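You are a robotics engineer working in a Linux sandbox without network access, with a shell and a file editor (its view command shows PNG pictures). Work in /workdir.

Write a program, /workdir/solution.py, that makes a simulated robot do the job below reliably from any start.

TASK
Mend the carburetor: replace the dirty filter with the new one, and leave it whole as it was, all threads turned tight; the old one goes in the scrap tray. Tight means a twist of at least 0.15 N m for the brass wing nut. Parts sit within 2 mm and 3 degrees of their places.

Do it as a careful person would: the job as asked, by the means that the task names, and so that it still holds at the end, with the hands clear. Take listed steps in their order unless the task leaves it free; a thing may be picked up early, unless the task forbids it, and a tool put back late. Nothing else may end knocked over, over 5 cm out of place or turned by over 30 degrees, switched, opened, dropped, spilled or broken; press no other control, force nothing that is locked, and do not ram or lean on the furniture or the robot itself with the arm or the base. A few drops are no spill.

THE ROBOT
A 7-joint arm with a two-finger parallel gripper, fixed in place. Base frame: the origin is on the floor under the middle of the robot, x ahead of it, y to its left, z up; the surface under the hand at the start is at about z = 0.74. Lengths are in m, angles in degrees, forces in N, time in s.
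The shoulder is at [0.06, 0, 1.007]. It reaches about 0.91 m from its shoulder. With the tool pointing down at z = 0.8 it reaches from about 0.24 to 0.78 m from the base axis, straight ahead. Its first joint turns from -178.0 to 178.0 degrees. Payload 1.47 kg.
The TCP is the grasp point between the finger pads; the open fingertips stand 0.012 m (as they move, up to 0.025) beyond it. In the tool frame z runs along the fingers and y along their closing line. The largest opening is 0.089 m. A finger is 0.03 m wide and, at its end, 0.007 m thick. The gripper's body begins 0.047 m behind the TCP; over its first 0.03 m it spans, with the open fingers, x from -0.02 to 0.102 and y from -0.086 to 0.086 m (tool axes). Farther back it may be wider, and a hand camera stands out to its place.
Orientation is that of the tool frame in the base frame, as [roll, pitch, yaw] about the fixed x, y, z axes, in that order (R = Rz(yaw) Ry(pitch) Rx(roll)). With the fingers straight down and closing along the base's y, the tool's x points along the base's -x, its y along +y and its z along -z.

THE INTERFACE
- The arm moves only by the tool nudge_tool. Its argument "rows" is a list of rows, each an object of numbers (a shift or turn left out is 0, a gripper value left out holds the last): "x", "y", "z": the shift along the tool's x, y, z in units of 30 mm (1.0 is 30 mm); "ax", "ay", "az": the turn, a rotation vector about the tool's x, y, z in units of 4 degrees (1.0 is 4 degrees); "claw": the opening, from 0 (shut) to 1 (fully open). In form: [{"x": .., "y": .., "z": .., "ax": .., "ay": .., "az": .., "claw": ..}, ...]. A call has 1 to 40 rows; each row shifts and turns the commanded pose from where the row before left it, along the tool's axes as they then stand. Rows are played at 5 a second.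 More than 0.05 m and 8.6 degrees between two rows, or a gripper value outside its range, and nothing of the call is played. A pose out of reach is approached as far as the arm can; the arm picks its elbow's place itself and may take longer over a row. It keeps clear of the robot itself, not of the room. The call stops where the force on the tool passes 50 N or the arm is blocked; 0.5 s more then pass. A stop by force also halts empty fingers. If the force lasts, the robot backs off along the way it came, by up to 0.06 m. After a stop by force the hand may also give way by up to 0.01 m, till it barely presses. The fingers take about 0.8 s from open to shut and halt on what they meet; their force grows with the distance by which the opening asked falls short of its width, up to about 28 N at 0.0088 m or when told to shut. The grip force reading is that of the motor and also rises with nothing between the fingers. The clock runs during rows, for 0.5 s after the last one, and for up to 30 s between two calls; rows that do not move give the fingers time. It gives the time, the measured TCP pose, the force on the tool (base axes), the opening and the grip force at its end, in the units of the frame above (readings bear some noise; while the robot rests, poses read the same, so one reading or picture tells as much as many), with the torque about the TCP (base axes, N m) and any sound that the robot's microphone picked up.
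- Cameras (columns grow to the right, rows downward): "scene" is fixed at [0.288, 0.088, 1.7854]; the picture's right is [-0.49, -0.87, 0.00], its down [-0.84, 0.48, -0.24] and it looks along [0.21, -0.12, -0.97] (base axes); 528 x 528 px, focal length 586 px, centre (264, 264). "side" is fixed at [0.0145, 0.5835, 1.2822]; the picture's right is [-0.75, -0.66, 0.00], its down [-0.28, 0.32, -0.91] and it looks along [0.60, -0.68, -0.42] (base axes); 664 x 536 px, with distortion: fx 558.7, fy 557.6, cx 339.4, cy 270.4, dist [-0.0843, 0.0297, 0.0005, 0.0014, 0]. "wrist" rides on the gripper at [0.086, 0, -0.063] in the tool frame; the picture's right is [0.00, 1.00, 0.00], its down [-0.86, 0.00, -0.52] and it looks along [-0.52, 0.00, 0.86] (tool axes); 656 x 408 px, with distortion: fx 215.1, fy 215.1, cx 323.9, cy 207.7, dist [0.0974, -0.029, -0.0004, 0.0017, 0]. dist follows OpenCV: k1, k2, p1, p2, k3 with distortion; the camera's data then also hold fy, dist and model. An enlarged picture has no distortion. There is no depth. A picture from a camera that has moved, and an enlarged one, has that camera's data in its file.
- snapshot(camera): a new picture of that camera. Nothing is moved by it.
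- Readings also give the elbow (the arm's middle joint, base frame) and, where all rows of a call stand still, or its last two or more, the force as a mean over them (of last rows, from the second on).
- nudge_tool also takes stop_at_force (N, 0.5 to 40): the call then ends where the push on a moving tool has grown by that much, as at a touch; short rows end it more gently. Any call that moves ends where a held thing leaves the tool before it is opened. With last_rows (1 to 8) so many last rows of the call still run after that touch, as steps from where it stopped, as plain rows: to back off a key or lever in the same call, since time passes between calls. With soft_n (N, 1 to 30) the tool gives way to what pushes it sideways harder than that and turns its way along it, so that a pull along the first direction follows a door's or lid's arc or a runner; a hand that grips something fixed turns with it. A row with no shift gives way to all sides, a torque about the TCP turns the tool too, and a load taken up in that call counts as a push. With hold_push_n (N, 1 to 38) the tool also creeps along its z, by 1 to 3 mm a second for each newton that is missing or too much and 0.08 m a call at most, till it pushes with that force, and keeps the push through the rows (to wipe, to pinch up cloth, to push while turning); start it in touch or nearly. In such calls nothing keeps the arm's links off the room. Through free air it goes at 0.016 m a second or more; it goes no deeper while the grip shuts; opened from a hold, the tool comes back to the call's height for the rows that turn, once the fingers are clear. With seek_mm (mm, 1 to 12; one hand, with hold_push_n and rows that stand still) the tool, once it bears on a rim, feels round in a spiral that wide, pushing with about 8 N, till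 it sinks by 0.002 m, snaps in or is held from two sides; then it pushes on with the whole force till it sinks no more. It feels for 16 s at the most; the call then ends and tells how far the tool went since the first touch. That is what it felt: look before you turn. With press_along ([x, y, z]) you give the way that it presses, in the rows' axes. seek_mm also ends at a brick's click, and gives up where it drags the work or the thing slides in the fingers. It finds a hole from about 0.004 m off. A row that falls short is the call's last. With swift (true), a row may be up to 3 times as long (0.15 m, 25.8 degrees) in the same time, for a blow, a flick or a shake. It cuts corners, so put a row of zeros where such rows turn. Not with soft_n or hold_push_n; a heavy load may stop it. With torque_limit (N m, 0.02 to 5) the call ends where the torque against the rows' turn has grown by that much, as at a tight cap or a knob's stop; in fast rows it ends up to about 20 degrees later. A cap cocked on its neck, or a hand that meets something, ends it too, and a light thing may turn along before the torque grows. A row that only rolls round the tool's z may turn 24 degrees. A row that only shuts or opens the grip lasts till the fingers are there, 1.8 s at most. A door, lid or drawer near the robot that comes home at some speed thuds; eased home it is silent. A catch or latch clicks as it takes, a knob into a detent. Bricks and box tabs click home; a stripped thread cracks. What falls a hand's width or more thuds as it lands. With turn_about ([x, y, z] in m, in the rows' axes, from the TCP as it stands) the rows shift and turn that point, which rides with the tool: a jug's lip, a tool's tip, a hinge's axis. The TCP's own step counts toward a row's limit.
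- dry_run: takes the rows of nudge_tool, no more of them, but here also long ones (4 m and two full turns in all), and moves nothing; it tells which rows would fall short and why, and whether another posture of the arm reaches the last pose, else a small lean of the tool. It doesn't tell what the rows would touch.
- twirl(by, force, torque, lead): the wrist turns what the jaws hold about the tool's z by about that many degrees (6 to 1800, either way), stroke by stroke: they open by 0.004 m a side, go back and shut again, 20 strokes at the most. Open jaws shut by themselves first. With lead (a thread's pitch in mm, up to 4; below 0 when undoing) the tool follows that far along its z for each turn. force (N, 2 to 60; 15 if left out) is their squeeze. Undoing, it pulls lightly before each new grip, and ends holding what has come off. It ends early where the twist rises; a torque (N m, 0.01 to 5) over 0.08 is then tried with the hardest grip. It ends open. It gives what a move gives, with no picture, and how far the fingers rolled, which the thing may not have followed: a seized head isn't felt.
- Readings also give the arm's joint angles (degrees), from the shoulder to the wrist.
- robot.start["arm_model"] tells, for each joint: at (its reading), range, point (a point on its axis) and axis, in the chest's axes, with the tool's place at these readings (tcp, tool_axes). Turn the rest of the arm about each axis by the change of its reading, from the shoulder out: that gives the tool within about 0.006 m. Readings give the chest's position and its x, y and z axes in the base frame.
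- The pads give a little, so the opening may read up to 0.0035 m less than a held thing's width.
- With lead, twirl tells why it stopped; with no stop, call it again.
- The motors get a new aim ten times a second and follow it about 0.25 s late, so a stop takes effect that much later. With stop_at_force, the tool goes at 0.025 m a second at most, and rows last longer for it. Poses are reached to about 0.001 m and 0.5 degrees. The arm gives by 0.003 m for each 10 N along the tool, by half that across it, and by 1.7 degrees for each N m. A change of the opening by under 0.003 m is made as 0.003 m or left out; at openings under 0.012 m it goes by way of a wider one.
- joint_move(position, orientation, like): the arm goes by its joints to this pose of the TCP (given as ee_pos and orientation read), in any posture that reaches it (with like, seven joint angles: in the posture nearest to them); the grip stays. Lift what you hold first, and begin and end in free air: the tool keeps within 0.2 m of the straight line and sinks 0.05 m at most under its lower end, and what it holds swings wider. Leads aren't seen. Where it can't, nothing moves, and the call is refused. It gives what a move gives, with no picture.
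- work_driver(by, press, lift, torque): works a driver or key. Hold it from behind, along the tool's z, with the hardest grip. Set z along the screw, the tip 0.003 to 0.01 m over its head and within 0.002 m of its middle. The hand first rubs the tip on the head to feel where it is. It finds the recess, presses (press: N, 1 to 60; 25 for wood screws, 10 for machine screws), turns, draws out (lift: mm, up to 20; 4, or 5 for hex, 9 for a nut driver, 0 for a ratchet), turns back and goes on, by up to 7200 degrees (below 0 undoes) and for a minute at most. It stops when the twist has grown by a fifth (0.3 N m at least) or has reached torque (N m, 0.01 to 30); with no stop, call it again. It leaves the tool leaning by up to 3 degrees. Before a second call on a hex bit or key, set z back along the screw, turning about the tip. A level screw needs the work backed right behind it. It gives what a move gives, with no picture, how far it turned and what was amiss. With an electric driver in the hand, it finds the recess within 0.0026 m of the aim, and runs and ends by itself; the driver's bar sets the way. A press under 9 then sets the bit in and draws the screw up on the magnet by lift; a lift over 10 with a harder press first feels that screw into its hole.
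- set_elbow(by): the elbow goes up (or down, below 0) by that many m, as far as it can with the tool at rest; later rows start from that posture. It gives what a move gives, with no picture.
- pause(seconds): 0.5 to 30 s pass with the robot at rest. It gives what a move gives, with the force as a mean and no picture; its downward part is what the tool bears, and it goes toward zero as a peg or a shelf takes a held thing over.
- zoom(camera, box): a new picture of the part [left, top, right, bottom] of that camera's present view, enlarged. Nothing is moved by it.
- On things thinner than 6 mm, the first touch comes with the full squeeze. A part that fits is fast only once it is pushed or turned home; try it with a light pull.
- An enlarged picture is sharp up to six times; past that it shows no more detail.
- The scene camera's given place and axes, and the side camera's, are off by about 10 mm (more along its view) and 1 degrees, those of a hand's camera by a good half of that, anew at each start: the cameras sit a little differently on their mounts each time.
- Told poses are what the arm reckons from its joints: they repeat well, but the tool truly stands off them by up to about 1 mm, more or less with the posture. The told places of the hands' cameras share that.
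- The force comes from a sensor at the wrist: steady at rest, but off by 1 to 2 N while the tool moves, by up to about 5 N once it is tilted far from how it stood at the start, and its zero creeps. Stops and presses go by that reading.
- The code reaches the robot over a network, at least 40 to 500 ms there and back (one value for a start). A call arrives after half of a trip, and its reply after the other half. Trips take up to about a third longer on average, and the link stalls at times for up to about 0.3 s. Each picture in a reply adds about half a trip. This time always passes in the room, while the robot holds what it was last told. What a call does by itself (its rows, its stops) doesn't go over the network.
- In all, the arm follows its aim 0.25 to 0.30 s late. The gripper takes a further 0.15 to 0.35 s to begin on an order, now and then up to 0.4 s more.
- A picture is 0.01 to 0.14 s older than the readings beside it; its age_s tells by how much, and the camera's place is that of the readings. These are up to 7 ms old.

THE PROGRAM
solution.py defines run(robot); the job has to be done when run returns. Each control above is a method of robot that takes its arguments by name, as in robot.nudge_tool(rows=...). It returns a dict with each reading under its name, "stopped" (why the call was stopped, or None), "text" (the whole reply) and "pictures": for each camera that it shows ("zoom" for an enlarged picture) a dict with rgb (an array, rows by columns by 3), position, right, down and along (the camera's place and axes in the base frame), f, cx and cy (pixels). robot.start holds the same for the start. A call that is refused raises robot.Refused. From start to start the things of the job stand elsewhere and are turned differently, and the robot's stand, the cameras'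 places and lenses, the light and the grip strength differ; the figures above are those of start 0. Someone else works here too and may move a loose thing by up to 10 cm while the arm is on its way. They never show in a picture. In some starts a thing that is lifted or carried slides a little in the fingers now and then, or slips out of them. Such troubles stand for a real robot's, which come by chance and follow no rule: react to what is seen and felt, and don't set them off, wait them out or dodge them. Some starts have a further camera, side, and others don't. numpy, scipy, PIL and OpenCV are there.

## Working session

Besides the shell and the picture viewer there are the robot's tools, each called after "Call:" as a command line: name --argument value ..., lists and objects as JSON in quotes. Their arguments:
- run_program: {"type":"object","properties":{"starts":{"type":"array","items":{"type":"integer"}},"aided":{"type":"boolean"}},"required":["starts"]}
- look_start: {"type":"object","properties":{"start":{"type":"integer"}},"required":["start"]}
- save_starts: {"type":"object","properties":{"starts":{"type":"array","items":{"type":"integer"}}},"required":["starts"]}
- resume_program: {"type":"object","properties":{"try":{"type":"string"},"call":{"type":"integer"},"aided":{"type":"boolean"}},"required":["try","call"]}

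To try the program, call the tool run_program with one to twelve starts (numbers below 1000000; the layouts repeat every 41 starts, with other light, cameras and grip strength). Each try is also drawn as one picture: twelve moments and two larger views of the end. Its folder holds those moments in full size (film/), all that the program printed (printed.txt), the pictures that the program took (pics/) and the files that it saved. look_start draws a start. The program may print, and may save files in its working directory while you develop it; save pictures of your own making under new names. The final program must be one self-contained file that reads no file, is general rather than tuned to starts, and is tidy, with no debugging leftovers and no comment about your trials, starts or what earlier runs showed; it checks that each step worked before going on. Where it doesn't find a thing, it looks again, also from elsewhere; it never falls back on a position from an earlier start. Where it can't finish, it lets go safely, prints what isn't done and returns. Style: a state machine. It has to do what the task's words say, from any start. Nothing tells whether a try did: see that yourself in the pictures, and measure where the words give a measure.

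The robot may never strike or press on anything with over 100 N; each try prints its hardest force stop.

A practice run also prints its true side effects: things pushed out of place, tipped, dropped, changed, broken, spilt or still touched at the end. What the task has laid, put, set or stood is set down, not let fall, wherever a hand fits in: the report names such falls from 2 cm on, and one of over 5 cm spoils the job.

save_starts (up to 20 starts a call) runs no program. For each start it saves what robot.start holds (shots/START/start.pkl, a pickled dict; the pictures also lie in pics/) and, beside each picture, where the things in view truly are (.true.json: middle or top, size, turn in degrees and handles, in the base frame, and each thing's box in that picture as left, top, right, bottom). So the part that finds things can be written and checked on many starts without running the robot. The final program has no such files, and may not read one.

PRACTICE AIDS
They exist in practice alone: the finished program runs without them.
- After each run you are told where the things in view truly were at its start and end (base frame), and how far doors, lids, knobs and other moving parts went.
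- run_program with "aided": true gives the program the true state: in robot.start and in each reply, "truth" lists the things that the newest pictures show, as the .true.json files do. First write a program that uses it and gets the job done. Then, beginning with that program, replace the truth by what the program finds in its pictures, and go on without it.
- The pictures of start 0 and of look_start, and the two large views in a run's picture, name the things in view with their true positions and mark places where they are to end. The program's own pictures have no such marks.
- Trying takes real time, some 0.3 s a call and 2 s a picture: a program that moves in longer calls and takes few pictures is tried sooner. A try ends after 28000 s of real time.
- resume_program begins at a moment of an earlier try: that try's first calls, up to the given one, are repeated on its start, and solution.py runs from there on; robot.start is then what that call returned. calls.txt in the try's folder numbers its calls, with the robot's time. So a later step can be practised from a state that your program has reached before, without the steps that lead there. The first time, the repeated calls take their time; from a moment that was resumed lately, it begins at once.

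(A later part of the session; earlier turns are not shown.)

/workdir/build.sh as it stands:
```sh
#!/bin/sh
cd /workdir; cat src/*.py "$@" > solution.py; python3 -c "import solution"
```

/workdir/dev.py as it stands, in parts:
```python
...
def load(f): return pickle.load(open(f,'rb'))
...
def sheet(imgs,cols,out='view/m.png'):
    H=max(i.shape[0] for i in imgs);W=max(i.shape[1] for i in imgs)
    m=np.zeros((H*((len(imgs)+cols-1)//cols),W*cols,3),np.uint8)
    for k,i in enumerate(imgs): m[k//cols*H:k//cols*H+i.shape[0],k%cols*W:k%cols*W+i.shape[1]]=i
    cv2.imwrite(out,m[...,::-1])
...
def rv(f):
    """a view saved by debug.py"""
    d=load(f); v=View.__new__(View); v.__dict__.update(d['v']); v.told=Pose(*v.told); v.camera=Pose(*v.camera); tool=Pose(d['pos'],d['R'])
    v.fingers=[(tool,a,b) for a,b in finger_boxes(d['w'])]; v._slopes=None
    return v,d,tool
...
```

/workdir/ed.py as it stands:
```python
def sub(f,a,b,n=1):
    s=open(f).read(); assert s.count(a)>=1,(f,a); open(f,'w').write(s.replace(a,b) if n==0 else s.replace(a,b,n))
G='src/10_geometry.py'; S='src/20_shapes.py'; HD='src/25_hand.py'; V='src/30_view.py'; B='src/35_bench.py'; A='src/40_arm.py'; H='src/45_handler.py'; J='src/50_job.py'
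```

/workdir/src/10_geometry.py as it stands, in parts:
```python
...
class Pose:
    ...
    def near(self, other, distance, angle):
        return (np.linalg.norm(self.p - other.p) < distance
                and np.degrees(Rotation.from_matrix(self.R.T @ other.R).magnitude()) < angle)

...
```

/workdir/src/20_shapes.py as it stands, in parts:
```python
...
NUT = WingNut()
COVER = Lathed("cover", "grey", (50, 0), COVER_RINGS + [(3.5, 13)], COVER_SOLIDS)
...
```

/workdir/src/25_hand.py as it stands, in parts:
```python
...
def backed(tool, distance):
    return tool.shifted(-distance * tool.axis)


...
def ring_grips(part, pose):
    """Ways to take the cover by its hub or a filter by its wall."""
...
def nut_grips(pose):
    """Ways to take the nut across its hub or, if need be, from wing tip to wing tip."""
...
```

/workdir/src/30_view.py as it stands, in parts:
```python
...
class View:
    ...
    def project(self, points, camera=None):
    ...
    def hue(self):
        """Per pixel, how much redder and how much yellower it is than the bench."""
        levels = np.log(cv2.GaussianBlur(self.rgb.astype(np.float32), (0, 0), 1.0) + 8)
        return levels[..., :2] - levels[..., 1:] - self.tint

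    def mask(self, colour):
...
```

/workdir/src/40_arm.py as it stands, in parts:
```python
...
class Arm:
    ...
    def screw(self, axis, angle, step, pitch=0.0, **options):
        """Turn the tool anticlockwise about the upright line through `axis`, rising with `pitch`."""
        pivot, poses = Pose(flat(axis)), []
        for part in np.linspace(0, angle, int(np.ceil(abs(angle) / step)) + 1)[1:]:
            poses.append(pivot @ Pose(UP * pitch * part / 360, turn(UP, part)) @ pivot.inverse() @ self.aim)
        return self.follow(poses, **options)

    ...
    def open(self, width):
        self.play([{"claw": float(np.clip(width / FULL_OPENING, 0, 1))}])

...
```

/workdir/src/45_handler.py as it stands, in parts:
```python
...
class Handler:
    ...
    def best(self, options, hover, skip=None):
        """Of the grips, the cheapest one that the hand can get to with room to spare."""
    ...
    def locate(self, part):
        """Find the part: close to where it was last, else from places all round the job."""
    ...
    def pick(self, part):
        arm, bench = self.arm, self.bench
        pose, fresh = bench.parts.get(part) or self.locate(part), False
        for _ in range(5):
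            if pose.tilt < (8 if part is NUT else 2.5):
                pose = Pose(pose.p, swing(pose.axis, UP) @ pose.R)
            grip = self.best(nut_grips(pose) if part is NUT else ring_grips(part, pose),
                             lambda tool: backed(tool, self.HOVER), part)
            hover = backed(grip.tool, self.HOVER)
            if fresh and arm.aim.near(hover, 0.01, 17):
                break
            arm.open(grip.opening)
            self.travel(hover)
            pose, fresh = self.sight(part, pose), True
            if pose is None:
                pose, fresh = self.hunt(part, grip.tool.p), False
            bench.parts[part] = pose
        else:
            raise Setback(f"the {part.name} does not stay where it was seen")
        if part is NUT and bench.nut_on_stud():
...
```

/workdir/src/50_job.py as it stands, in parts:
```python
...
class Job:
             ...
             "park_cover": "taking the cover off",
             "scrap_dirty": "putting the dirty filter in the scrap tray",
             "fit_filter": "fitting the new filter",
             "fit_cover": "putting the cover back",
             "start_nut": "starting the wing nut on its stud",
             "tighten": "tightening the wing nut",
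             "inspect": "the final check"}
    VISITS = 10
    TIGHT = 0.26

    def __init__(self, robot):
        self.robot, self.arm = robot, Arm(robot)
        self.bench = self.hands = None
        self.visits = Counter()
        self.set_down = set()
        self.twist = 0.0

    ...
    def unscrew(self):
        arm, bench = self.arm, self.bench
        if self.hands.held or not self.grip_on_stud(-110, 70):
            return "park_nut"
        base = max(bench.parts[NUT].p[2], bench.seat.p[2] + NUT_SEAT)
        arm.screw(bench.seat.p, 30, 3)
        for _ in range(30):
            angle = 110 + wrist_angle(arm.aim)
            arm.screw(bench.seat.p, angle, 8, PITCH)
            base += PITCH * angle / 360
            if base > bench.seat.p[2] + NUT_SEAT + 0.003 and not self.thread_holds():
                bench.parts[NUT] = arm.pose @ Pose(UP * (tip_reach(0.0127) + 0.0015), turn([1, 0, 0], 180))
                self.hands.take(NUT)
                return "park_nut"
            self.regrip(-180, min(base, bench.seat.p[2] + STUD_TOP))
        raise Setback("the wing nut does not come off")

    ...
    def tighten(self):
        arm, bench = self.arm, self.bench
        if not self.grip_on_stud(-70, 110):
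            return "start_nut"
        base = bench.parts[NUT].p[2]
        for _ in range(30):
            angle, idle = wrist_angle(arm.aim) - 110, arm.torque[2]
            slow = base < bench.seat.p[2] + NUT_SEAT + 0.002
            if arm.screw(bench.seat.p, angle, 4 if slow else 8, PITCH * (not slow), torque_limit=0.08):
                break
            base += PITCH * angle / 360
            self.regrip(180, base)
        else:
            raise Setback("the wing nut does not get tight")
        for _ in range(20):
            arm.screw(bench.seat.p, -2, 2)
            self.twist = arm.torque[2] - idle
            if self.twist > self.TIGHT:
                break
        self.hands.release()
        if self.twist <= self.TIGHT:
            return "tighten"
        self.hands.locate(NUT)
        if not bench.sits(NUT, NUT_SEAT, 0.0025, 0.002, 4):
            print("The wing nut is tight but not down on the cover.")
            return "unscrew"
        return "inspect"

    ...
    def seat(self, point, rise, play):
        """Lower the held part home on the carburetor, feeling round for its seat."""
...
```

```bash
cd /workdir; python3 - <<'E'
from ed import *
sub(H,'''            grip = self.best(nut_grips(pose) if part is NUT else ring_grips(part, pose),
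                             lambda tool: backed(tool, self.HOVER), part)
            hover = backed(grip.tool, self.HOVER)
            if fresh and arm.aim.near(hover, 0.01, 17):
                break
''','''            grips = nut_grips(pose) if part is NUT else ring_grips(part, pose)
            grip = self.best([grip._replace(cost=grip.cost - 0.7 * at_hand(grip)) for grip in grips],
                             lambda tool: backed(tool, self.HOVER), part)
            hover = backed(grip.tool, self.HOVER)
            if at_hand(grip):
                break
''')
sub(H,'''        pose, fresh = bench.parts.get(part) or self.locate(part), False
''','''        pose, fresh = bench.parts.get(part) or self.locate(part), False

        def at_hand(option):
            return fresh and arm.aim.near(backed(option.tool, self.HOVER), 0.01, 17)

''')
sub(J,'''        for _ in range(20):
            arm.screw(bench.seat.p, -2, 2)
            self.twist = arm.torque[2] - idle
''','''        for _ in range(30):
            step = 2 if arm.torque[2] - idle < 0.12 else 1
            arm.screw(bench.seat.p, -step, step)
            self.twist = arm.torque[2] - idle
''')
sub(J,'TIGHT = 0.26','TIGHT = 0.25')
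E
./build.sh debug.py
```

```text
(no output)
```

Call:
run_program --starts '[19,20,21,22,23,24,25,26,27,28,29,41]' --aided true

```text
start 19: the program ran to its end; ended at 923 s after 584 calls; force stops 0; side effects: none; picture: runs/024_start19/film.png
truly, at the start (base frame, m): new filter middle [0.686, 0.206, 0.762], turned -91.0 degrees; air cleaner cover middle [0.64, -0.03, 0.886], turned -90.0 degrees; brass wing nut middle [0.64, -0.03, 0.905], turned -90.0 degrees; dirty filter middle [0.64, -0.03, 0.858], turned -90.0 degrees; scrap tray top [0.64, -0.29, 0.744], turned -90.0 degrees
truly, at the end (base frame, m): new filter middle [0.641, -0.03, 0.858], turned -107.0 degrees; air cleaner cover middle [0.64, -0.03, 0.886], turned -78.0 degrees; brass wing nut middle [0.64, -0.03, 0.905], turned -85.0 degrees; dirty filter middle [0.641, -0.287, 0.766], turned -140.0 degrees; scrap tray top [0.64, -0.29, 0.744], turned -90.0 degrees; scrap tray middle [0.64, -0.29, 0.755], turned -90.0 degrees
Done: the new filter is in and the wing nut is tight (0.28 N m).

start 20: the program ran to its end; ended at 918 s after 590 calls; force stops 0; side effects: none; picture: runs/024_start20/film.png
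truly, at the start (base frame, m): new filter middle [0.626, 0.287, 0.762], turned -133.0 degrees; air cleaner cover middle [0.69, 0.07, 0.886], turned -90.0 degrees; brass wing nut middle [0.69, 0.07, 0.905], turned -90.0 degrees; dirty filter middle [0.69, 0.07, 0.858], turned -90.0 degrees; scrap tray top [0.69, -0.19, 0.744], turned -90.0 degrees
truly, at the end (base frame, m): new filter middle [0.69, 0.071, 0.858], turned -147.0 degrees; air cleaner cover middle [0.69, 0.071, 0.886], turned -84.0 degrees; brass wing nut middle [0.69, 0.07, 0.905], turned -77.0 degrees; dirty filter middle [0.691, -0.188, 0.766], turned -134.0 degrees; scrap tray top [0.69, -0.19, 0.744], turned -90.0 degrees; scrap tray middle [0.69, -0.19, 0.755], turned -90.0 degrees
While taking the cover off: stopped in row 13: the held thing left the tool
Done: the new filter is in and the wing nut is tight (0.29 N m).

start 21: the program ran to its end; ended at 959 s after 603 calls; force stops 0; side effects: none; picture: runs/024_start21/film.png
truly, at the start (base frame, m): new filter middle [0.464, 0.198, 0.762], turned -140.0 degrees; air cleaner cover middle [0.64, -0.03, 0.886], turned -90.0 degrees; brass wing nut middle [0.64, -0.03, 0.905], turned -90.0 degrees; dirty filter middle [0.64, -0.03, 0.858], turned -90.0 degrees; scrap tray top [0.64, -0.29, 0.744], turned -90.0 degrees
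truly, at the end (base frame, m): new filter middle [0.64, -0.03, 0.858], turned 174.0 degrees; air cleaner cover middle [0.641, -0.03, 0.886], turned -90.0 degrees; brass wing nut middle [0.64, -0.03, 0.905], turned -133.0 degrees; dirty filter middle [0.642, -0.286, 0.766], turned -135.0 degrees; scrap tray top [0.64, -0.29, 0.744], turned -90.0 degrees; scrap tray middle [0.64, -0.29, 0.755], turned -90.0 degrees
While fitting the new filter: the fingers missed the new filter
Done: the new filter is in and the wing nut is tight (0.29 N m).

start 22: the program ran to its end; ended at 1031 s after 599 calls; force stops 0; side effects: none; picture: runs/024_start22/film.png
truly, at the start (base frame, m): new filter middle [0.542, 0.227, 0.762], turned -134.0 degrees; air cleaner cover middle [0.59, 0.07, 0.886], turned -90.0 degrees; brass wing nut middle [0.59, 0.07, 0.905], turned -90.0 degrees; dirty filter middle [0.59, 0.07, 0.858], turned -90.0 degrees; scrap tray top [0.59, -0.19, 0.744], turned -90.0 degrees
truly, at the end (base frame, m): new filter middle [0.591, 0.071, 0.858], turned -148.0 degrees; air cleaner cover middle [0.591, 0.07, 0.886], turned -89.0 degrees; brass wing nut middle [0.59, 0.07, 0.905], turned -76.0 degrees; dirty filter middle [0.591, -0.186, 0.766], turned -150.0 degrees; scrap tray top [0.59, -0.19, 0.744], turned -90.0 degrees; scrap tray middle [0.59, -0.19, 0.755], turned -90.0 degrees
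While starting the wing nut on its stud: the fingers missed the wing nut
Done: the new filter is in and the wing nut is tight (0.27 N m).

start 23: the program ran to its end; ended at 861 s after 548 calls; force stops 0; side effects: none; picture: runs/024_start23/film.png
truly, at the start (base frame, m): new filter middle [0.641, 0.288, 0.762], turned 46.0 degrees; air cleaner cover middle [0.69, 0.07, 0.886], turned -90.0 degrees; brass wing nut middle [0.69, 0.07, 0.905], turned -90.0 degrees; dirty filter middle [0.69, 0.07, 0.858], turned -90.0 degrees; scrap tray top [0.69, -0.19, 0.744], turned -90.0 degrees
truly, at the end (base frame, m): new filter middle [0.69, 0.071, 0.858], turned 31.0 degrees; air cleaner cover middle [0.69, 0.07, 0.886], turned -75.0 degrees; brass wing nut middle [0.69, 0.07, 0.905], turned -76.0 degrees; dirty filter middle [0.69, -0.187, 0.766], turned -135.0 degrees; scrap tray top [0.69, -0.19, 0.744], turned -90.0 degrees; scrap tray middle [0.69, -0.19, 0.755], turned -90.0 degrees
Done: the new filter is in and the wing nut is tight (0.26 N m).

start 24: the program ran to its end; ended at 875 s after 562 calls; force stops 0; side effects: none; picture: runs/024_start24/film.png
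truly, at the start (base frame, m): new filter middle [0.484, 0.163, 0.762], turned 166.0 degrees; air cleaner cover middle [0.64, 0.07, 0.886], turned -90.0 degrees; brass wing nut middle [0.64, 0.07, 0.905], turned -90.0 degrees; dirty filter middle [0.64, 0.07, 0.858], turned -90.0 degrees; scrap tray top [0.64, -0.19, 0.744], turned -90.0 degrees
truly, at the end (base frame, m): new filter middle [0.641, 0.071, 0.858], turned 150.0 degrees; air cleaner cover middle [0.64, 0.071, 0.886], turned -90.0 degrees; brass wing nut middle [0.64, 0.07, 0.905], turned -78.0 degrees; dirty filter middle [0.641, -0.187, 0.766], turned -135.0 degrees; scrap tray top [0.64, -0.19, 0.744], turned -90.0 degrees; scrap tray middle [0.64, -0.19, 0.755], turned -90.0 degrees
Done: the new filter is in and the wing nut is tight (0.29 N m).

start 25: the program ran to its end; ended at 846 s after 527 calls; force stops 0; side effects: none; picture: runs/024_start25/film.png
truly, at the start (base frame, m): new filter middle [0.62, 0.205, 0.762], turned -46.0 degrees; air cleaner cover middle [0.59, 0.02, 0.886], turned -90.0 degrees; brass wing nut middle [0.59, 0.02, 0.905], turned -90.0 degrees; dirty filter middle [0.59, 0.02, 0.858], turned -90.0 degrees; scrap tray top [0.59, -0.24, 0.744], turned -90.0 degrees; scrap tray middle [0.59, -0.24, 0.755], turned -90.0 degrees
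truly, at the end (base frame, m): new filter middle [0.591, 0.021, 0.858], turned -62.0 degrees; air cleaner cover middle [0.59, 0.02, 0.886], turned -90.0 degrees; brass wing nut middle [0.59, 0.02, 0.905], turned -75.0 degrees; dirty filter middle [0.59, -0.237, 0.766], turned -135.0 degrees; scrap tray top [0.59, -0.24, 0.744], turned -90.0 degrees; scrap tray middle [0.59, -0.24, 0.755], turned -90.0 degrees
Done: the new filter is in and the wing nut is tight (0.26 N m).

start 26: the program ran to its end; ended at 829 s after 537 calls; force stops 0; side effects: none; picture: runs/024_start26/film.png
truly, at the start (base frame, m): new filter middle [0.593, 0.332, 0.762], turned -118.0 degrees; air cleaner cover middle [0.59, 0.12, 0.886], turned -90.0 degrees; brass wing nut middle [0.59, 0.12, 0.905], turned -90.0 degrees; dirty filter middle [0.59, 0.12, 0.858], turned -90.0 degrees; scrap tray top [0.59, -0.14, 0.744], turned -90.0 degrees
truly, at the end (base frame, m): new filter middle [0.591, 0.121, 0.858], turned -132.0 degrees; air cleaner cover middle [0.591, 0.12, 0.886], turned -89.0 degrees; brass wing nut middle [0.59, 0.12, 0.905], turned -80.0 degrees; dirty filter middle [0.591, -0.136, 0.766], turned -151.0 degrees; scrap tray top [0.59, -0.14, 0.744], turned -90.0 degrees; scrap tray middle [0.59, -0.14, 0.755], turned -90.0 degrees
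Done: the new filter is in and the wing nut is tight (0.30 N m).

start 27: the program ran to its end; ended at 1021 s after 596 calls; force stops 0; side effects: none; picture: runs/024_start27/film.png
truly, at the start (base frame, m): new filter middle [0.657, 0.303, 0.762], turned -176.0 degrees; air cleaner cover middle [0.69, 0.02, 0.886], turned -90.0 degrees; brass wing nut middle [0.69, 0.02, 0.905], turned -90.0 degrees; dirty filter middle [0.69, 0.02, 0.858], turned -90.0 degrees; scrap tray top [0.69, -0.24, 0.744], turned -90.0 degrees
truly, at the end (base frame, m): new filter middle [0.691, 0.02, 0.858], turned 170.0 degrees; air cleaner cover middle [0.691, 0.02, 0.886], turned -90.0 degrees; brass wing nut middle [0.69, 0.02, 0.905], turned -87.0 degrees; dirty filter middle [0.69, -0.236, 0.766], turned -135.0 degrees; scrap tray top [0.69, -0.24, 0.744], turned -90.0 degrees
Done: the new filter is in and the wing nut is tight (0.31 N m).

start 28: the program ran to its end; ended at 974 s after 540 calls; force stops 0; side effects: none; picture: runs/024_start28/film.png
truly, at the start (base frame, m): new filter middle [0.645, 0.222, 0.762], turned 19.0 degrees; air cleaner cover middle [0.64, -0.03, 0.886], turned -90.0 degrees; brass wing nut middle [0.64, -0.03, 0.905], turned -90.0 degrees; dirty filter middle [0.64, -0.03, 0.858], turned -90.0 degrees; scrap tray top [0.64, -0.29, 0.744], turned -90.0 degrees
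truly, at the end (base frame, m): new filter middle [0.64, -0.03, 0.857], turned -11.0 degrees; air cleaner cover middle [0.64, -0.03, 0.886], turned -90.0 degrees; brass wing nut middle [0.64, -0.03, 0.904], turned -103.0 degrees; dirty filter middle [0.641, -0.286, 0.766], turned -135.0 degrees; scrap tray top [0.64, -0.29, 0.744], turned -90.0 degrees; scrap tray middle [0.64, -0.29, 0.755], turned -90.0 degrees
Done: the new filter is in and the wing nut is tight (0.26 N m).

start 29: the program ran to its end; ended at 89 s after 62 calls; force stops 0; side effects: none; picture: runs/024_start29/film.png
truly, at the start (base frame, m): new filter middle [0.486, 0.341, 0.762], turned -59.0 degrees; air cleaner cover middle [0.59, 0.17, 0.886], turned -90.0 degrees; brass wing nut middle [0.59, 0.17, 0.905], turned -90.0 degrees; dirty filter middle [0.59, 0.17, 0.858], turned -90.0 degrees; scrap tray top [0.59, -0.09, 0.744], turned -90.0 degrees; scrap tray middle [0.59, -0.09, 0.755], turned -90.0 degrees
truly, at the end (base frame, m): new filter middle [0.486, 0.341, 0.762], turned -59.0 degrees; air cleaner cover middle [0.59, 0.17, 0.886], turned -90.0 degrees; brass wing nut middle [0.59, 0.17, 0.905], turned -90.0 degrees; dirty filter middle [0.59, 0.17, 0.858], turned -90.0 degrees; scrap tray top [0.59, -0.09, 0.744], turned -90.0 degrees; scrap tray middle [0.59, -0.09, 0.755], turned -90.0 degrees
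While finding the carburetor: the air cleaner is not in the picture
While finding the carburetor: the air cleaner is not in the picture
While finding the carburetor: the air cleaner is not in the picture
While finding the carburetor: the air cleaner is not in the picture
While finding the carburetor: the air cleaner is not in the picture
While finding the carburetor: the air cleaner is not in the picture
While finding the carburetor: the air cleaner is not in the picture
While finding the carburetor: the air cleaner is not in the picture
While finding the carburetor: the air cleaner is not in the picture
While finding the carburetor: the air cleaner is not in the picture
Stopped: the air cleaner is not in the picture. Not done: finding the carburetor; finding the tray and the new filter; undoing the wing nut; putting the wing nut aside; taking the cover off; putting the dirty filter in the scrap tray; fitting the new filter; putting the cover back; starting the wing nut on its stud; tightening the wing nut; the final check

start 41: the program ran to its end; ended at 889 s after 575 calls; force stops 0; side effects: none; picture: runs/024_start41/film.png
truly, at the start (base frame, m): new filter middle [0.498, 0.183, 0.762], turned 104.0 degrees; air cleaner cover middle [0.59, 0.02, 0.886], turned -90.0 degrees; brass wing nut middle [0.59, 0.02, 0.905], turned -90.0 degrees; dirty filter middle [0.59, 0.02, 0.858], turned -90.0 degrees; scrap tray top [0.59, -0.24, 0.744], turned -90.0 degrees
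truly, at the end (base frame, m): new filter middle [0.591, 0.021, 0.858], turned 88.0 degrees; air cleaner cover middle [0.591, 0.02, 0.886], turned -90.0 degrees; brass wing nut middle [0.59, 0.02, 0.905], turned -68.0 degrees; dirty filter middle [0.59, -0.238, 0.766], turned -135.0 degrees; scrap tray top [0.59, -0.24, 0.744], turned -90.0 degrees; scrap tray middle [0.59, -0.24, 0.755], turned -90.0 degrees
Done: the new filter is in and the wing nut is tight (0.27 N m).
```

```bash
cd /workdir; head -20 runs/024_start29/log.txt | cut -c1-180; ls runs/024_start29 | head -30; cat > t13.py <<'E'
from dev import *
fs=sorted(glob.glob('runs/024_start29/v*.pkl'))[:3]
ims=[]
for f in fs:
    v,d,tool=rv(f)
    h,w=v.rgb.shape[:2]
    v.tint=0.0
    v.tint=np.median(v.hue()[h//4:h*3//5,w//5:-w//5],(0,1)); print(v.tint)
    ims+= [v.rgb, np.repeat((v.mask('grey')*255).astype(np.uint8)[...,None],3,2)]
    uv=v.project(np.array([[.59,.17,.883]])+COVER.face).astype(int)
    print(v.hue()[uv[:,1],uv[:,0]].sum(1), v.rgb[uv[:3,1],uv[:3,0]])
sheet(ims,2)
E
python3 t13.py
```

```text
  2    1 FIND_CARBURETOR
  3    5  jump [  0.9 -14.8  -0.7 102.2  -0.3  92.8   0.1] off 0.5
  7    9   search air cleaner 3 0.5 sup 0.14 [576.2 -73.8 865. ] tilt 0.0 yaw 0 | err [ -13.8 -243.8  -18. ] ttilt 0 (0.5s)
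  7    9 !! SETBACK the air cleaner is not in the picture
  8   12  jump [  0.8 -15.2  -0.8 102.6  -0.1  92.3   0.2] off 0.6
  8   12 FIND_CARBURETOR
  9   12  jump [  0.8 -15.2  -0.7 102.6  -0.1  92.3   0.2] off 0.6
 13   18   search air cleaner 3 0.5 sup 0.15 [ 550.8 -131.4  883.3] tilt 0.0 yaw 0 | err [ -39.2 -301.4    0.3] ttilt 0 (0.3s)
 13   18 !! SETBACK the air cleaner is not in the picture
 14   21  jump [  1.6 -14.8  -1.3 102.2  -0.4  92.7   0.5] off 0.3
 14   21 FIND_CARBURETOR
 15   22  jump [  1.6 -14.8  -1.3 102.2  -0.4  92.7   0.5] off 0.2
 19   27   search air cleaner 3 0.5 sup 0.14 [502.7  47.8 903.2] tilt 0.0 yaw 0 | err [ -87.3 -122.2   20.2] ttilt 0 (2.6s)
 19   27 !! SETBACK the air cleaner is not in the picture
 20   30  jump [ -1.  -14.8   1.  102.2   0.1  92.8  -0.2] off 1.0
 20   30 FIND_CARBURETOR
 21   32  jump [ -1.  -14.7   0.8 102.1   0.1  92.8  -0.4] off 0.7
 25   36   search air cleaner 3 0.5 sup 0.15 [560.3 -68.7 910.2] tilt 0.0 yaw 0 | err [ -29.7 -238.7   27.2] ttilt 0 (0.4s)
 25   36 !! SETBACK the air cleaner is not in the picture
 26   38  jump [ -0.9 -14.9   0.9 102.3   0.   92.7  -0.1] off 0.5
calls.txt
film
film.png
joints.txt
log.txt
pics
printed.txt
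solution.py
v007.pkl
v013.pkl
v019.pkl
v025.pkl
v031.pkl
v037.pkl
v043.pkl
v049.pkl
v055.pkl
v061.pkl
[0. 0.]
[-0.  0. -0.  0. -0. -0. -0.  0.  0. -0. -0. -0.] [[254 255 255]
 [255 255 255]
 [255 255 255]]
[0. 0.]
[-0.   -0.   -0.    0.05 -0.   -0.   -0.   -0.   -0.   -0.   -0.   -0.  ] [[255 255 255]
 [255 255 255]
 [255 254 255]]
[-0.  0.]
[ 0.    0.    0.    0.   -0.    0.   -0.01 -0.15 -0.08 -0.   -0.    0.  ] [[254 254 254]
 [254 254 254]
 [255 254 255]]
```

View /workdir/view/m.png

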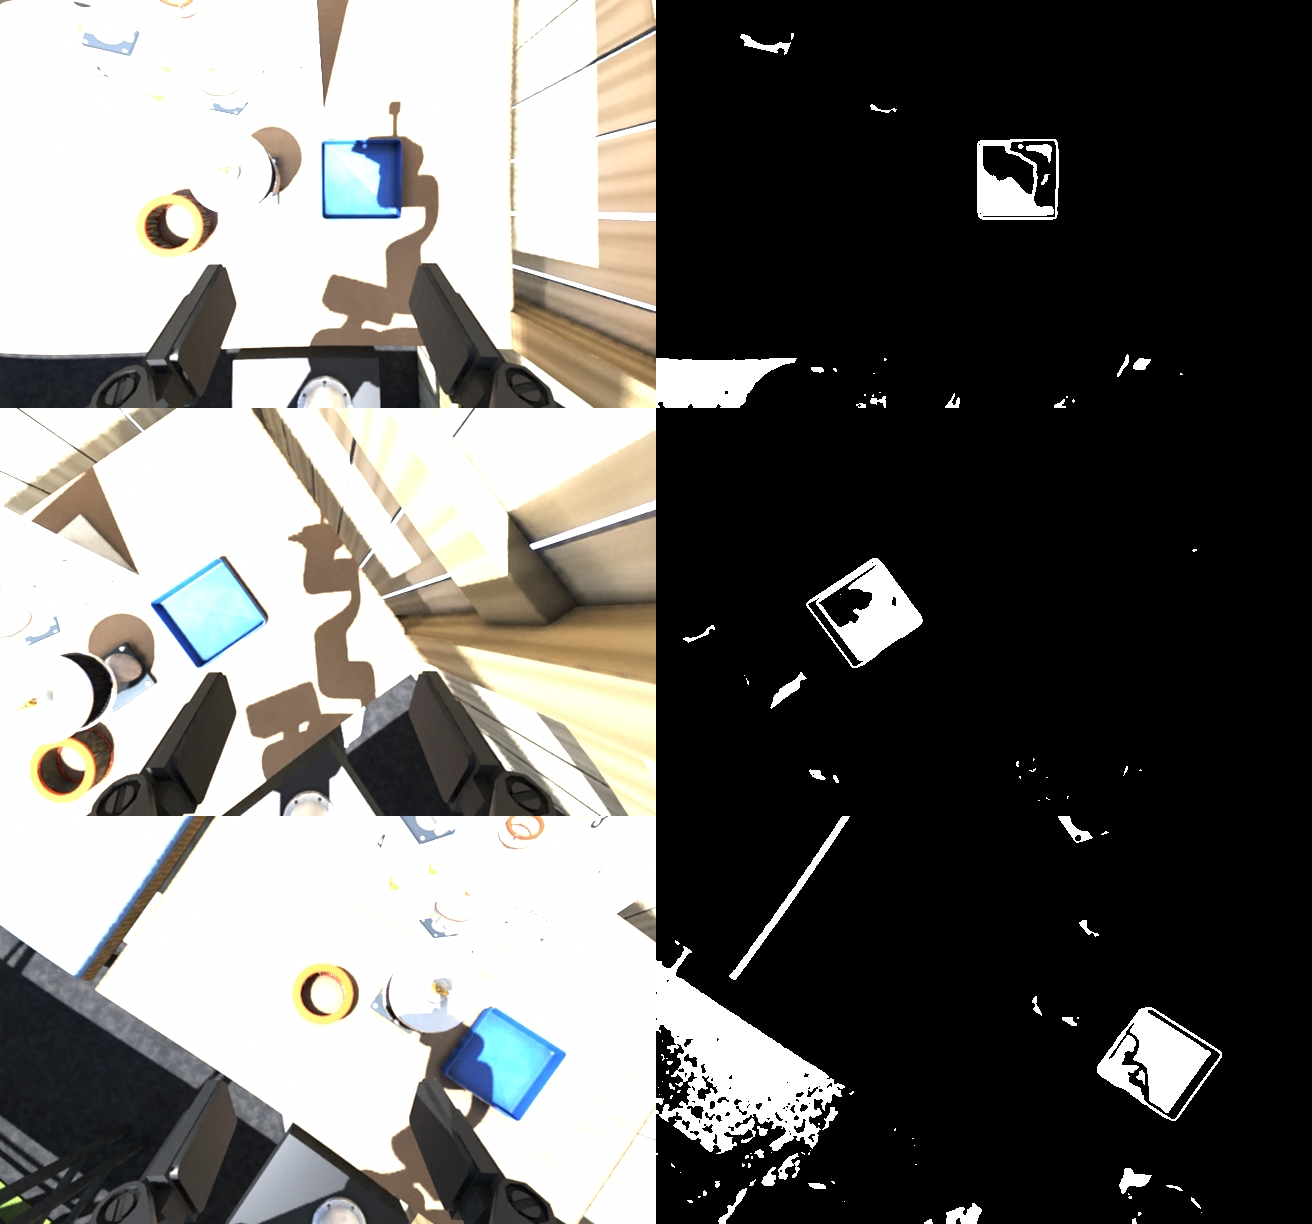

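```bash
cd /workdir; ls shots | tr '\n' ' '; ls shots/29 shots/29/pics; python3 - <<'E'
import pickle,glob,numpy as np,cv2
from dev import sheet
for s in sorted(map(int,__import__('os').listdir('shots'))):
    d=pickle.load(open(f'shots/{s}/start.pkl','rb'))
    print(s,{k:(round(float((p['rgb'].min(-1)>248).mean()),2),int(np.median(p['rgb']))) for k,p in d['pictures'].items()})
d=pickle.load(open('shots/29/start.pkl','rb'))
sheet([p['rgb'] for p in d['pictures'].values()],3)
E
```

```text
0 1 10 11 12 13 14 15 16 17 18 19 2 20 21 22 23 24 25 26 27 28 29 3 4 5 6 7 8 9 shots/29:
pics
start.pkl

shots/29/pics:
000_scene.json
000_scene.png
000_scene.true.json
000_side.json
000_side.png
000_side.true.json
000_wrist.json
000_wrist.png
000_wrist.true.json
0 {'scene': (0.0, 115), 'wrist': (0.0, 105), 'side': (0.0, 116)}
1 {'scene': (0.11, 135), 'wrist': (0.0, 132), 'side': (0.0, 115)}
2 {'scene': (0.02, 116), 'wrist': (0.03, 138), 'side': (0.0, 126)}
3 {'scene': (0.0, 121), 'wrist': (0.03, 147), 'side': (0.03, 139)}
4 {'scene': (0.0, 105), 'wrist': (0.04, 143), 'side': (0.0, 126)}
5 {'scene': (0.0, 105), 'wrist': (0.03, 128), 'side': (0.0, 122)}
6 {'scene': (0.0, 113), 'wrist': (0.0, 111), 'side': (0.03, 136)}
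7 {'scene': (0.0, 113), 'wrist': (0.0, 124), 'side': (0.0, 117)}
8 {'scene': (0.0, 97), 'wrist': (0.02, 128), 'side': (0.0, 118)}
9 {'scene': (0.0, 129), 'wrist': (0.03, 137), 'side': (0.0, 107)}
10 {'scene': (0.0, 116), 'wrist': (0.0, 135), 'side': (0.04, 145)}
11 {'scene': (0.01, 135), 'wrist': (0.02, 129), 'side': (0.03, 137)}
12 {'scene': (0.0, 126), 'wrist': (0.0, 110), 'side': (0.0, 129)}
13 {'scene': (0.0, 96), 'wrist': (0.04, 140), 'side': (0.0, 126)}
14 {'scene': (0.0, 117), 'wrist': (0.0, 116), 'side': (0.01, 133)}
15 {'scene': (0.0, 118), 'wrist': (0.04, 171), 'side': (0.0, 113)}
16 {'scene': (0.0, 120), 'wrist': (0.0, 117), 'side': (0.0, 125)}
17 {'scene': (0.0, 118), 'wrist': (0.0, 109), 'side': (0.06, 135)}
18 {'scene': (0.0, 114), 'wrist': (0.02, 125), 'side': (0.0, 121)}
19 {'scene': (0.06, 140), 'wrist': (0.0, 121), 'side': (0.0, 121)}
20 {'scene': (0.0, 119), 'wrist': (0.0, 131), 'side': (0.0, 127)}
21 {'scene': (0.0, 128), 'wrist': (0.02, 124), 'side': (0.0, 131)}
22 {'scene': (0.0, 117), 'wrist': (0.02, 132), 'side': (0.0, 125)}
23 {'scene': (0.0, 121), 'wrist': (0.05, 148), 'side': (0.0, 129)}
24 {'scene': (0.0, 114), 'wrist': (0.0, 122), 'side': (0.01, 132)}
25 {'scene': (0.01, 114), 'wrist': (0.0, 111), 'side': (0.04, 133)}
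26 {'scene': (0.0, 113), 'wrist': (0.0, 115), 'side': (0.03, 129)}
27 {'scene': (0.01, 127), 'wrist': (0.03, 128), 'side': (0.0, 130)}
28 {'scene': (0.0, 134), 'wrist': (0.0, 128), 'side': (0.0, 117)}
29 {'scene': (0.01, 127), 'wrist': (0.54, 254), 'side': (0.0, 124)}
```

View /workdir/view/m.png

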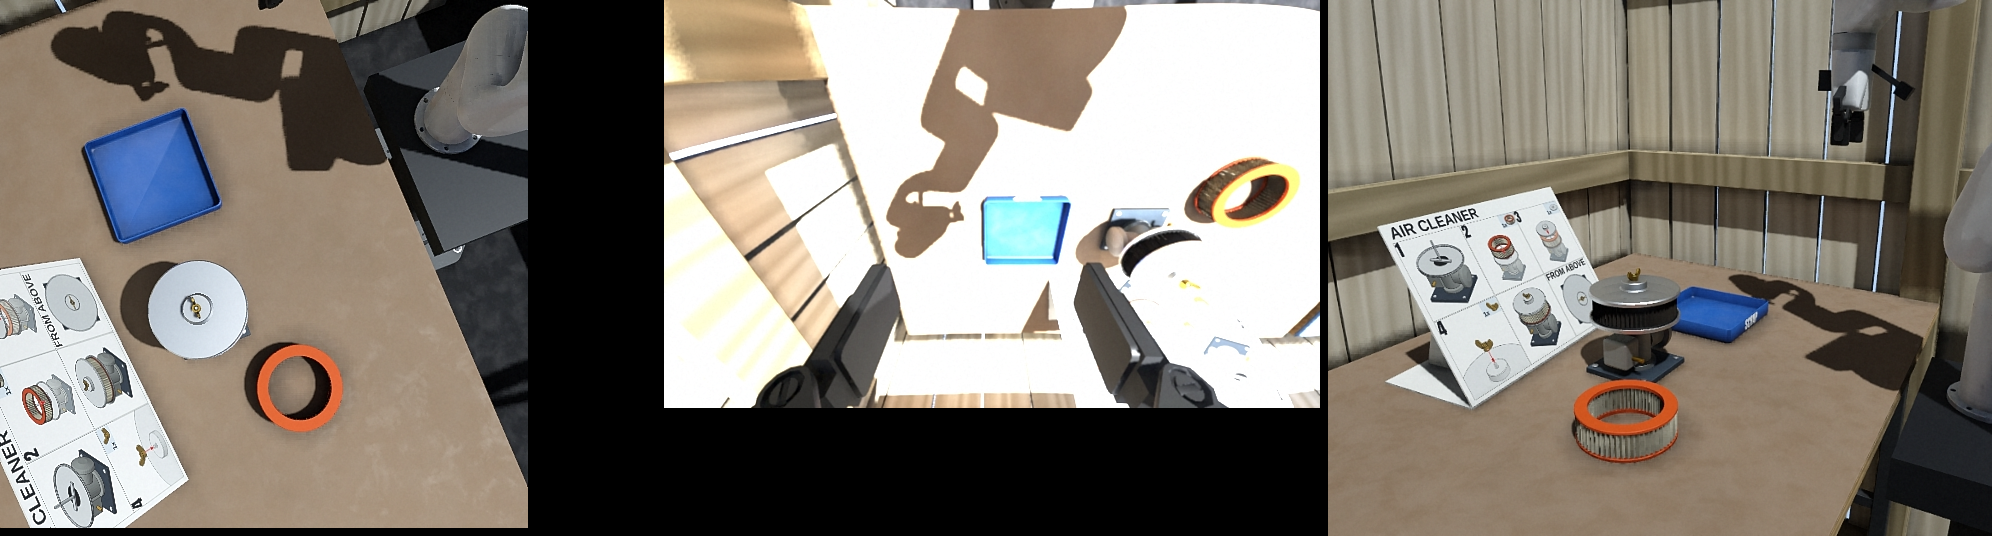

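Call:
save_starts --starts '[70,111,152,42,43,44,45,46,47,48,49,50,51,52,53,54,55,56,57,58]'

```text
shots/70: start.pkl, pics/000_scene.true.json, pics/000_wrist.true.json, pics/000_side.true.json
shots/111: start.pkl, pics/000_scene.true.json, pics/000_wrist.true.json, pics/000_side.true.json
shots/152: start.pkl, pics/000_scene.true.json, pics/000_wrist.true.json, pics/000_side.true.json
shots/42: start.pkl, pics/000_scene.true.json, pics/000_wrist.true.json, pics/000_side.true.json
shots/43: start.pkl, pics/000_scene.true.json, pics/000_wrist.true.json, pics/000_side.true.json
shots/44: start.pkl, pics/000_scene.true.json, pics/000_wrist.true.json, pics/000_side.true.json
shots/45: start.pkl, pics/000_scene.true.json, pics/000_wrist.true.json, pics/000_side.true.json
shots/46: start.pkl, pics/000_scene.true.json, pics/000_wrist.true.json, pics/000_side.true.json
shots/47: start.pkl, pics/000_scene.true.json, pics/000_wrist.true.json, pics/000_side.true.json
shots/48: start.pkl, pics/000_scene.true.json, pics/000_wrist.true.json, pics/000_side.true.json
shots/49: start.pkl, pics/000_scene.true.json, pics/000_wrist.true.json, pics/000_side.true.json
shots/50: start.pkl, pics/000_scene.true.json, pics/000_wrist.true.json, pics/000_side.true.json
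shots/51: start.pkl, pics/000_scene.true.json, pics/000_wrist.true.json, pics/000_side.true.json
shots/52: start.pkl, pics/000_scene.true.json, pics/000_wrist.true.json, pics/000_side.true.json
shots/53: start.pkl, pics/000_scene.true.json, pics/000_wrist.true.json, pics/000_side.true.json
shots/54: start.pkl, pics/000_scene.true.json, pics/000_wrist.true.json, pics/000_side.true.json
shots/55: start.pkl, pics/000_scene.true.json, pics/000_wrist.true.json, pics/000_side.true.json
shots/56: start.pkl, pics/000_scene.true.json, pics/000_wrist.true.json, pics/000_side.true.json
shots/57: start.pkl, pics/000_scene.true.json, pics/000_wrist.true.json, pics/000_side.true.json
shots/58: start.pkl, pics/000_scene.true.json, pics/000_wrist.true.json, pics/000_side.true.json
```

```bash
cd /workdir; cat > expo.py <<'E'
import pickle,glob,numpy as np,os,sys
n=0;out=[]
for s in sorted(map(int,os.listdir('shots'))):
    d=pickle.load(open(f'shots/{s}/start.pkl','rb')); n+=1
    r={k:(round(float((p['rgb'].min(-1)>248).mean()),2),int(np.median(p['rgb']))) for k,p in d['pictures'].items()}
    if any(v[0]>0.07 or not 90<v[1]<160 for v in r.values()) or len(r)<3 or s%41==29: print(s,s%41,r)
print(n)
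E
python3 expo.py
```

```text
1 1 {'scene': (0.11, 135), 'wrist': (0.0, 132), 'side': (0.0, 115)}
15 15 {'scene': (0.0, 118), 'wrist': (0.04, 171), 'side': (0.0, 113)}
29 29 {'scene': (0.01, 127), 'wrist': (0.54, 254), 'side': (0.0, 124)}
49 8 {'scene': (0.0, 119), 'wrist': (0.0, 77), 'side': (0.0, 115)}
58 17 {'scene': (0.13, 152), 'wrist': (0.01, 126), 'side': (0.0, 125)}
70 29 {'scene': (0.01, 126), 'wrist': (0.0, 122), 'side': (0.0, 123)}
111 29 {'scene': (0.0, 98), 'wrist': (0.0, 125), 'side': (0.0, 115)}
152 29 {'scene': (0.0, 121), 'wrist': (0.0, 113), 'side': (0.0, 106)}
50
```

Call:
save_starts --starts '[59,60,61,62,63,64,65,66,67,68,69,82,83,84,85,86,87,88,89,90]'

```text
shots/59: start.pkl, pics/000_scene.true.json, pics/000_wrist.true.json, pics/000_side.true.json
shots/60: start.pkl, pics/000_scene.true.json, pics/000_wrist.true.json, pics/000_side.true.json
shots/61: start.pkl, pics/000_scene.true.json, pics/000_wrist.true.json, pics/000_side.true.json
shots/62: start.pkl, pics/000_scene.true.json, pics/000_wrist.true.json, pics/000_side.true.json
shots/63: start.pkl, pics/000_scene.true.json, pics/000_wrist.true.json, pics/000_side.true.json
shots/64: start.pkl, pics/000_scene.true.json, pics/000_wrist.true.json, pics/000_side.true.json
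shots/65: start.pkl, pics/000_scene.true.json, pics/000_wrist.true.json, pics/000_side.true.json
shots/66: start.pkl, pics/000_scene.true.json, pics/000_wrist.true.json, pics/000_side.true.json
shots/67: start.pkl, pics/000_scene.true.json, pics/000_wrist.true.json, pics/000_side.true.json
shots/68: start.pkl, pics/000_scene.true.json, pics/000_wrist.true.json, pics/000_side.true.json
shots/69: start.pkl, pics/000_scene.true.json, pics/000_wrist.true.json, pics/000_side.true.json
shots/82: start.pkl, pics/000_scene.true.json, pics/000_wrist.true.json, pics/000_side.true.json
shots/83: start.pkl, pics/000_scene.true.json, pics/000_wrist.true.json, pics/000_side.true.json
shots/84: start.pkl, pics/000_scene.true.json, pics/000_wrist.true.json, pics/000_side.true.json
shots/85: start.pkl, pics/000_scene.true.json, pics/000_wrist.true.json, pics/000_side.true.json
shots/86: start.pkl, pics/000_scene.true.json, pics/000_wrist.true.json, pics/000_side.true.json
shots/87: start.pkl, pics/000_scene.true.json, pics/000_wrist.true.json, pics/000_side.true.json
shots/88: start.pkl, pics/000_scene.true.json, pics/000_wrist.true.json, pics/000_side.true.json
shots/89: start.pkl, pics/000_scene.true.json, pics/000_wrist.true.json, pics/000_side.true.json
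shots/90: start.pkl, pics/000_scene.true.json, pics/000_wrist.true.json, pics/000_side.true.json
```

Call:
save_starts --starts '[91,92,93,94,95,96,97,98,99,100,101,102,103,104,105,106,107,108,109,110]'

```text
shots/91: start.pkl, pics/000_scene.true.json, pics/000_wrist.true.json, pics/000_side.true.json
shots/92: start.pkl, pics/000_scene.true.json, pics/000_wrist.true.json, pics/000_side.true.json
shots/93: start.pkl, pics/000_scene.true.json, pics/000_wrist.true.json, pics/000_side.true.json
shots/94: start.pkl, pics/000_scene.true.json, pics/000_wrist.true.json, pics/000_side.true.json
shots/95: start.pkl, pics/000_scene.true.json, pics/000_wrist.true.json, pics/000_side.true.json
shots/96: start.pkl, pics/000_scene.true.json, pics/000_wrist.true.json, pics/000_side.true.json
shots/97: start.pkl, pics/000_scene.true.json, pics/000_wrist.true.json, pics/000_side.true.json
shots/98: start.pkl, pics/000_scene.true.json, pics/000_wrist.true.json, pics/000_side.true.json
shots/99: start.pkl, pics/000_scene.true.json, pics/000_wrist.true.json, pics/000_side.true.json
shots/100: start.pkl, pics/000_scene.true.json, pics/000_wrist.true.json, pics/000_side.true.json
shots/101: start.pkl, pics/000_scene.true.json, pics/000_wrist.true.json, pics/000_side.true.json
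shots/102: start.pkl, pics/000_scene.true.json, pics/000_wrist.true.json, pics/000_side.true.json
shots/103: start.pkl, pics/000_scene.true.json, pics/000_wrist.true.json, pics/000_side.true.json
shots/104: start.pkl, pics/000_scene.true.json, pics/000_wrist.true.json, pics/000_side.true.json
shots/105: start.pkl, pics/000_scene.true.json, pics/000_wrist.true.json, pics/000_side.true.json
shots/106: start.pkl, pics/000_scene.true.json, pics/000_wrist.true.json, pics/000_side.true.json
shots/107: start.pkl, pics/000_scene.true.json, pics/000_wrist.true.json, pics/000_side.true.json
shots/108: start.pkl, pics/000_scene.true.json, pics/000_wrist.true.json, pics/000_side.true.json
shots/109: start.pkl, pics/000_scene.true.json, pics/000_wrist.true.json, pics/000_side.true.json
shots/110: start.pkl, pics/000_scene.true.json, pics/000_wrist.true.json, pics/000_side.true.json
```

Call:
save_starts --starts '[123,124,125,126,127,128,129,130,131,132,133,134,135,136,137,138,139,140,141,142]'

```text
shots/123: start.pkl, pics/000_scene.true.json, pics/000_wrist.true.json, pics/000_side.true.json
shots/124: start.pkl, pics/000_scene.true.json, pics/000_wrist.true.json, pics/000_side.true.json
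shots/125: start.pkl, pics/000_scene.true.json, pics/000_wrist.true.json, pics/000_side.true.json
shots/126: start.pkl, pics/000_scene.true.json, pics/000_wrist.true.json, pics/000_side.true.json
shots/127: start.pkl, pics/000_scene.true.json, pics/000_wrist.true.json, pics/000_side.true.json
shots/128: start.pkl, pics/000_scene.true.json, pics/000_wrist.true.json, pics/000_side.true.json
shots/129: start.pkl, pics/000_scene.true.json, pics/000_wrist.true.json, pics/000_side.true.json
shots/130: start.pkl, pics/000_scene.true.json, pics/000_wrist.true.json, pics/000_side.true.json
shots/131: start.pkl, pics/000_scene.true.json, pics/000_wrist.true.json, pics/000_side.true.json
shots/132: start.pkl, pics/000_scene.true.json, pics/000_wrist.true.json, pics/000_side.true.json
shots/133: start.pkl, pics/000_scene.true.json, pics/000_wrist.true.json, pics/000_side.true.json
shots/134: start.pkl, pics/000_scene.true.json, pics/000_wrist.true.json, pics/000_side.true.json
shots/135: start.pkl, pics/000_scene.true.json, pics/000_wrist.true.json, pics/000_side.true.json
shots/136: start.pkl, pics/000_scene.true.json, pics/000_wrist.true.json, pics/000_side.true.json
shots/137: start.pkl, pics/000_scene.true.json, pics/000_wrist.true.json, pics/000_side.true.json
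shots/138: start.pkl, pics/000_scene.true.json, pics/000_wrist.true.json, pics/000_side.true.json
shots/139: start.pkl, pics/000_scene.true.json, pics/000_wrist.true.json, pics/000_side.true.json
shots/140: start.pkl, pics/000_scene.true.json, pics/000_wrist.true.json, pics/000_side.true.json
shots/141: start.pkl, pics/000_scene.true.json, pics/000_wrist.true.json, pics/000_side.true.json
shots/142: start.pkl, pics/000_scene.true.json, pics/000_wrist.true.json, pics/000_side.true.json
```

Call:
save_starts --starts '[143,144,145,146,147,148,149,150,151,164,165,166,167,168,169,170,171,172,173,174]'

```text
shots/143: start.pkl, pics/000_scene.true.json, pics/000_wrist.true.json, pics/000_side.true.json
shots/144: start.pkl, pics/000_scene.true.json, pics/000_wrist.true.json, pics/000_side.true.json
shots/145: start.pkl, pics/000_scene.true.json, pics/000_wrist.true.json, pics/000_side.true.json
shots/146: start.pkl, pics/000_scene.true.json, pics/000_wrist.true.json, pics/000_side.true.json
shots/147: start.pkl, pics/000_scene.true.json, pics/000_wrist.true.json, pics/000_side.true.json
shots/148: start.pkl, pics/000_scene.true.json, pics/000_wrist.true.json, pics/000_side.true.json
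shots/149: start.pkl, pics/000_scene.true.json, pics/000_wrist.true.json, pics/000_side.true.json
shots/150: start.pkl, pics/000_scene.true.json, pics/000_wrist.true.json, pics/000_side.true.json
shots/151: start.pkl, pics/000_scene.true.json, pics/000_wrist.true.json, pics/000_side.true.json
shots/164: start.pkl, pics/000_scene.true.json, pics/000_wrist.true.json, pics/000_side.true.json
shots/165: start.pkl, pics/000_scene.true.json, pics/000_wrist.true.json, pics/000_side.true.json
shots/166: start.pkl, pics/000_scene.true.json, pics/000_wrist.true.json, pics/000_side.true.json
shots/167: start.pkl, pics/000_scene.true.json, pics/000_wrist.true.json, pics/000_side.true.json
shots/168: start.pkl, pics/000_scene.true.json, pics/000_wrist.true.json, pics/000_side.true.json
shots/169: start.pkl, pics/000_scene.true.json, pics/000_wrist.true.json, pics/000_side.true.json
shots/170: start.pkl, pics/000_scene.true.json, pics/000_wrist.true.json, pics/000_side.true.json
shots/171: start.pkl, pics/000_scene.true.json, pics/000_wrist.true.json, pics/000_side.true.json
shots/172: start.pkl, pics/000_scene.true.json, pics/000_wrist.true.json, pics/000_side.true.json
shots/173: start.pkl, pics/000_scene.true.json, pics/000_wrist.true.json, pics/000_side.true.json
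shots/174: start.pkl, pics/000_scene.true.json, pics/000_wrist.true.json, pics/000_side.true.json
```

```bash
cd /workdir; python3 expo.py; cat shots/29/pics/000_wrist.json | head -c 900
```

```text
1 1 {'scene': (0.11, 135), 'wrist': (0.0, 132), 'side': (0.0, 115)}
15 15 {'scene': (0.0, 118), 'wrist': (0.04, 171), 'side': (0.0, 113)}
29 29 {'scene': (0.01, 127), 'wrist': (0.54, 254), 'side': (0.0, 124)}
49 8 {'scene': (0.0, 119), 'wrist': (0.0, 77), 'side': (0.0, 115)}
58 17 {'scene': (0.13, 152), 'wrist': (0.01, 126), 'side': (0.0, 125)}
70 29 {'scene': (0.01, 126), 'wrist': (0.0, 122), 'side': (0.0, 123)}
82 0 {'scene': (0.09, 138), 'wrist': (0.0, 117), 'side': (0.01, 136)}
89 7 {'scene': (0.12, 136), 'wrist': (0.05, 136), 'side': (0.01, 140)}
111 29 {'scene': (0.0, 98), 'wrist': (0.0, 125), 'side': (0.0, 115)}
127 4 {'scene': (0.08, 141), 'wrist': (0.0, 119), 'side': (0.0, 122)}
128 5 {'scene': (0.0, 115), 'wrist': (0.04, 65), 'side': (0.0, 128)}
144 21 {'scene': (0.08, 139), 'wrist': (0.02, 119), 'side': (0.0, 129)}
152 29 {'scene': (0.0, 121), 'wrist': (0.0, 113), 'side': (0.0, 106)}
164 0 {'scene': (0.08, 143), 'wrist': (0.0, 121), 'side': (0.06, 145)}
168 4 {'scene': (0.12, 148), 'wrist': (0.0, 120), 'side': (0.0, 130)}
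130
{"position": [0.2725, -0.1785, 1.1755], "right": [-0.0008, 1.0, -0.0017], "down": [0.8562, 0.0016, 0.5166], "along": [0.5166, -0.001, -0.8562], "f": 215.1, "cx": 323.9, "cy": 207.7, "fy": 215.1, "dist": [0.0974, -0.029, -0.0004, 0.0017, 0], "model": "radial", "age_s": 0.118}
```

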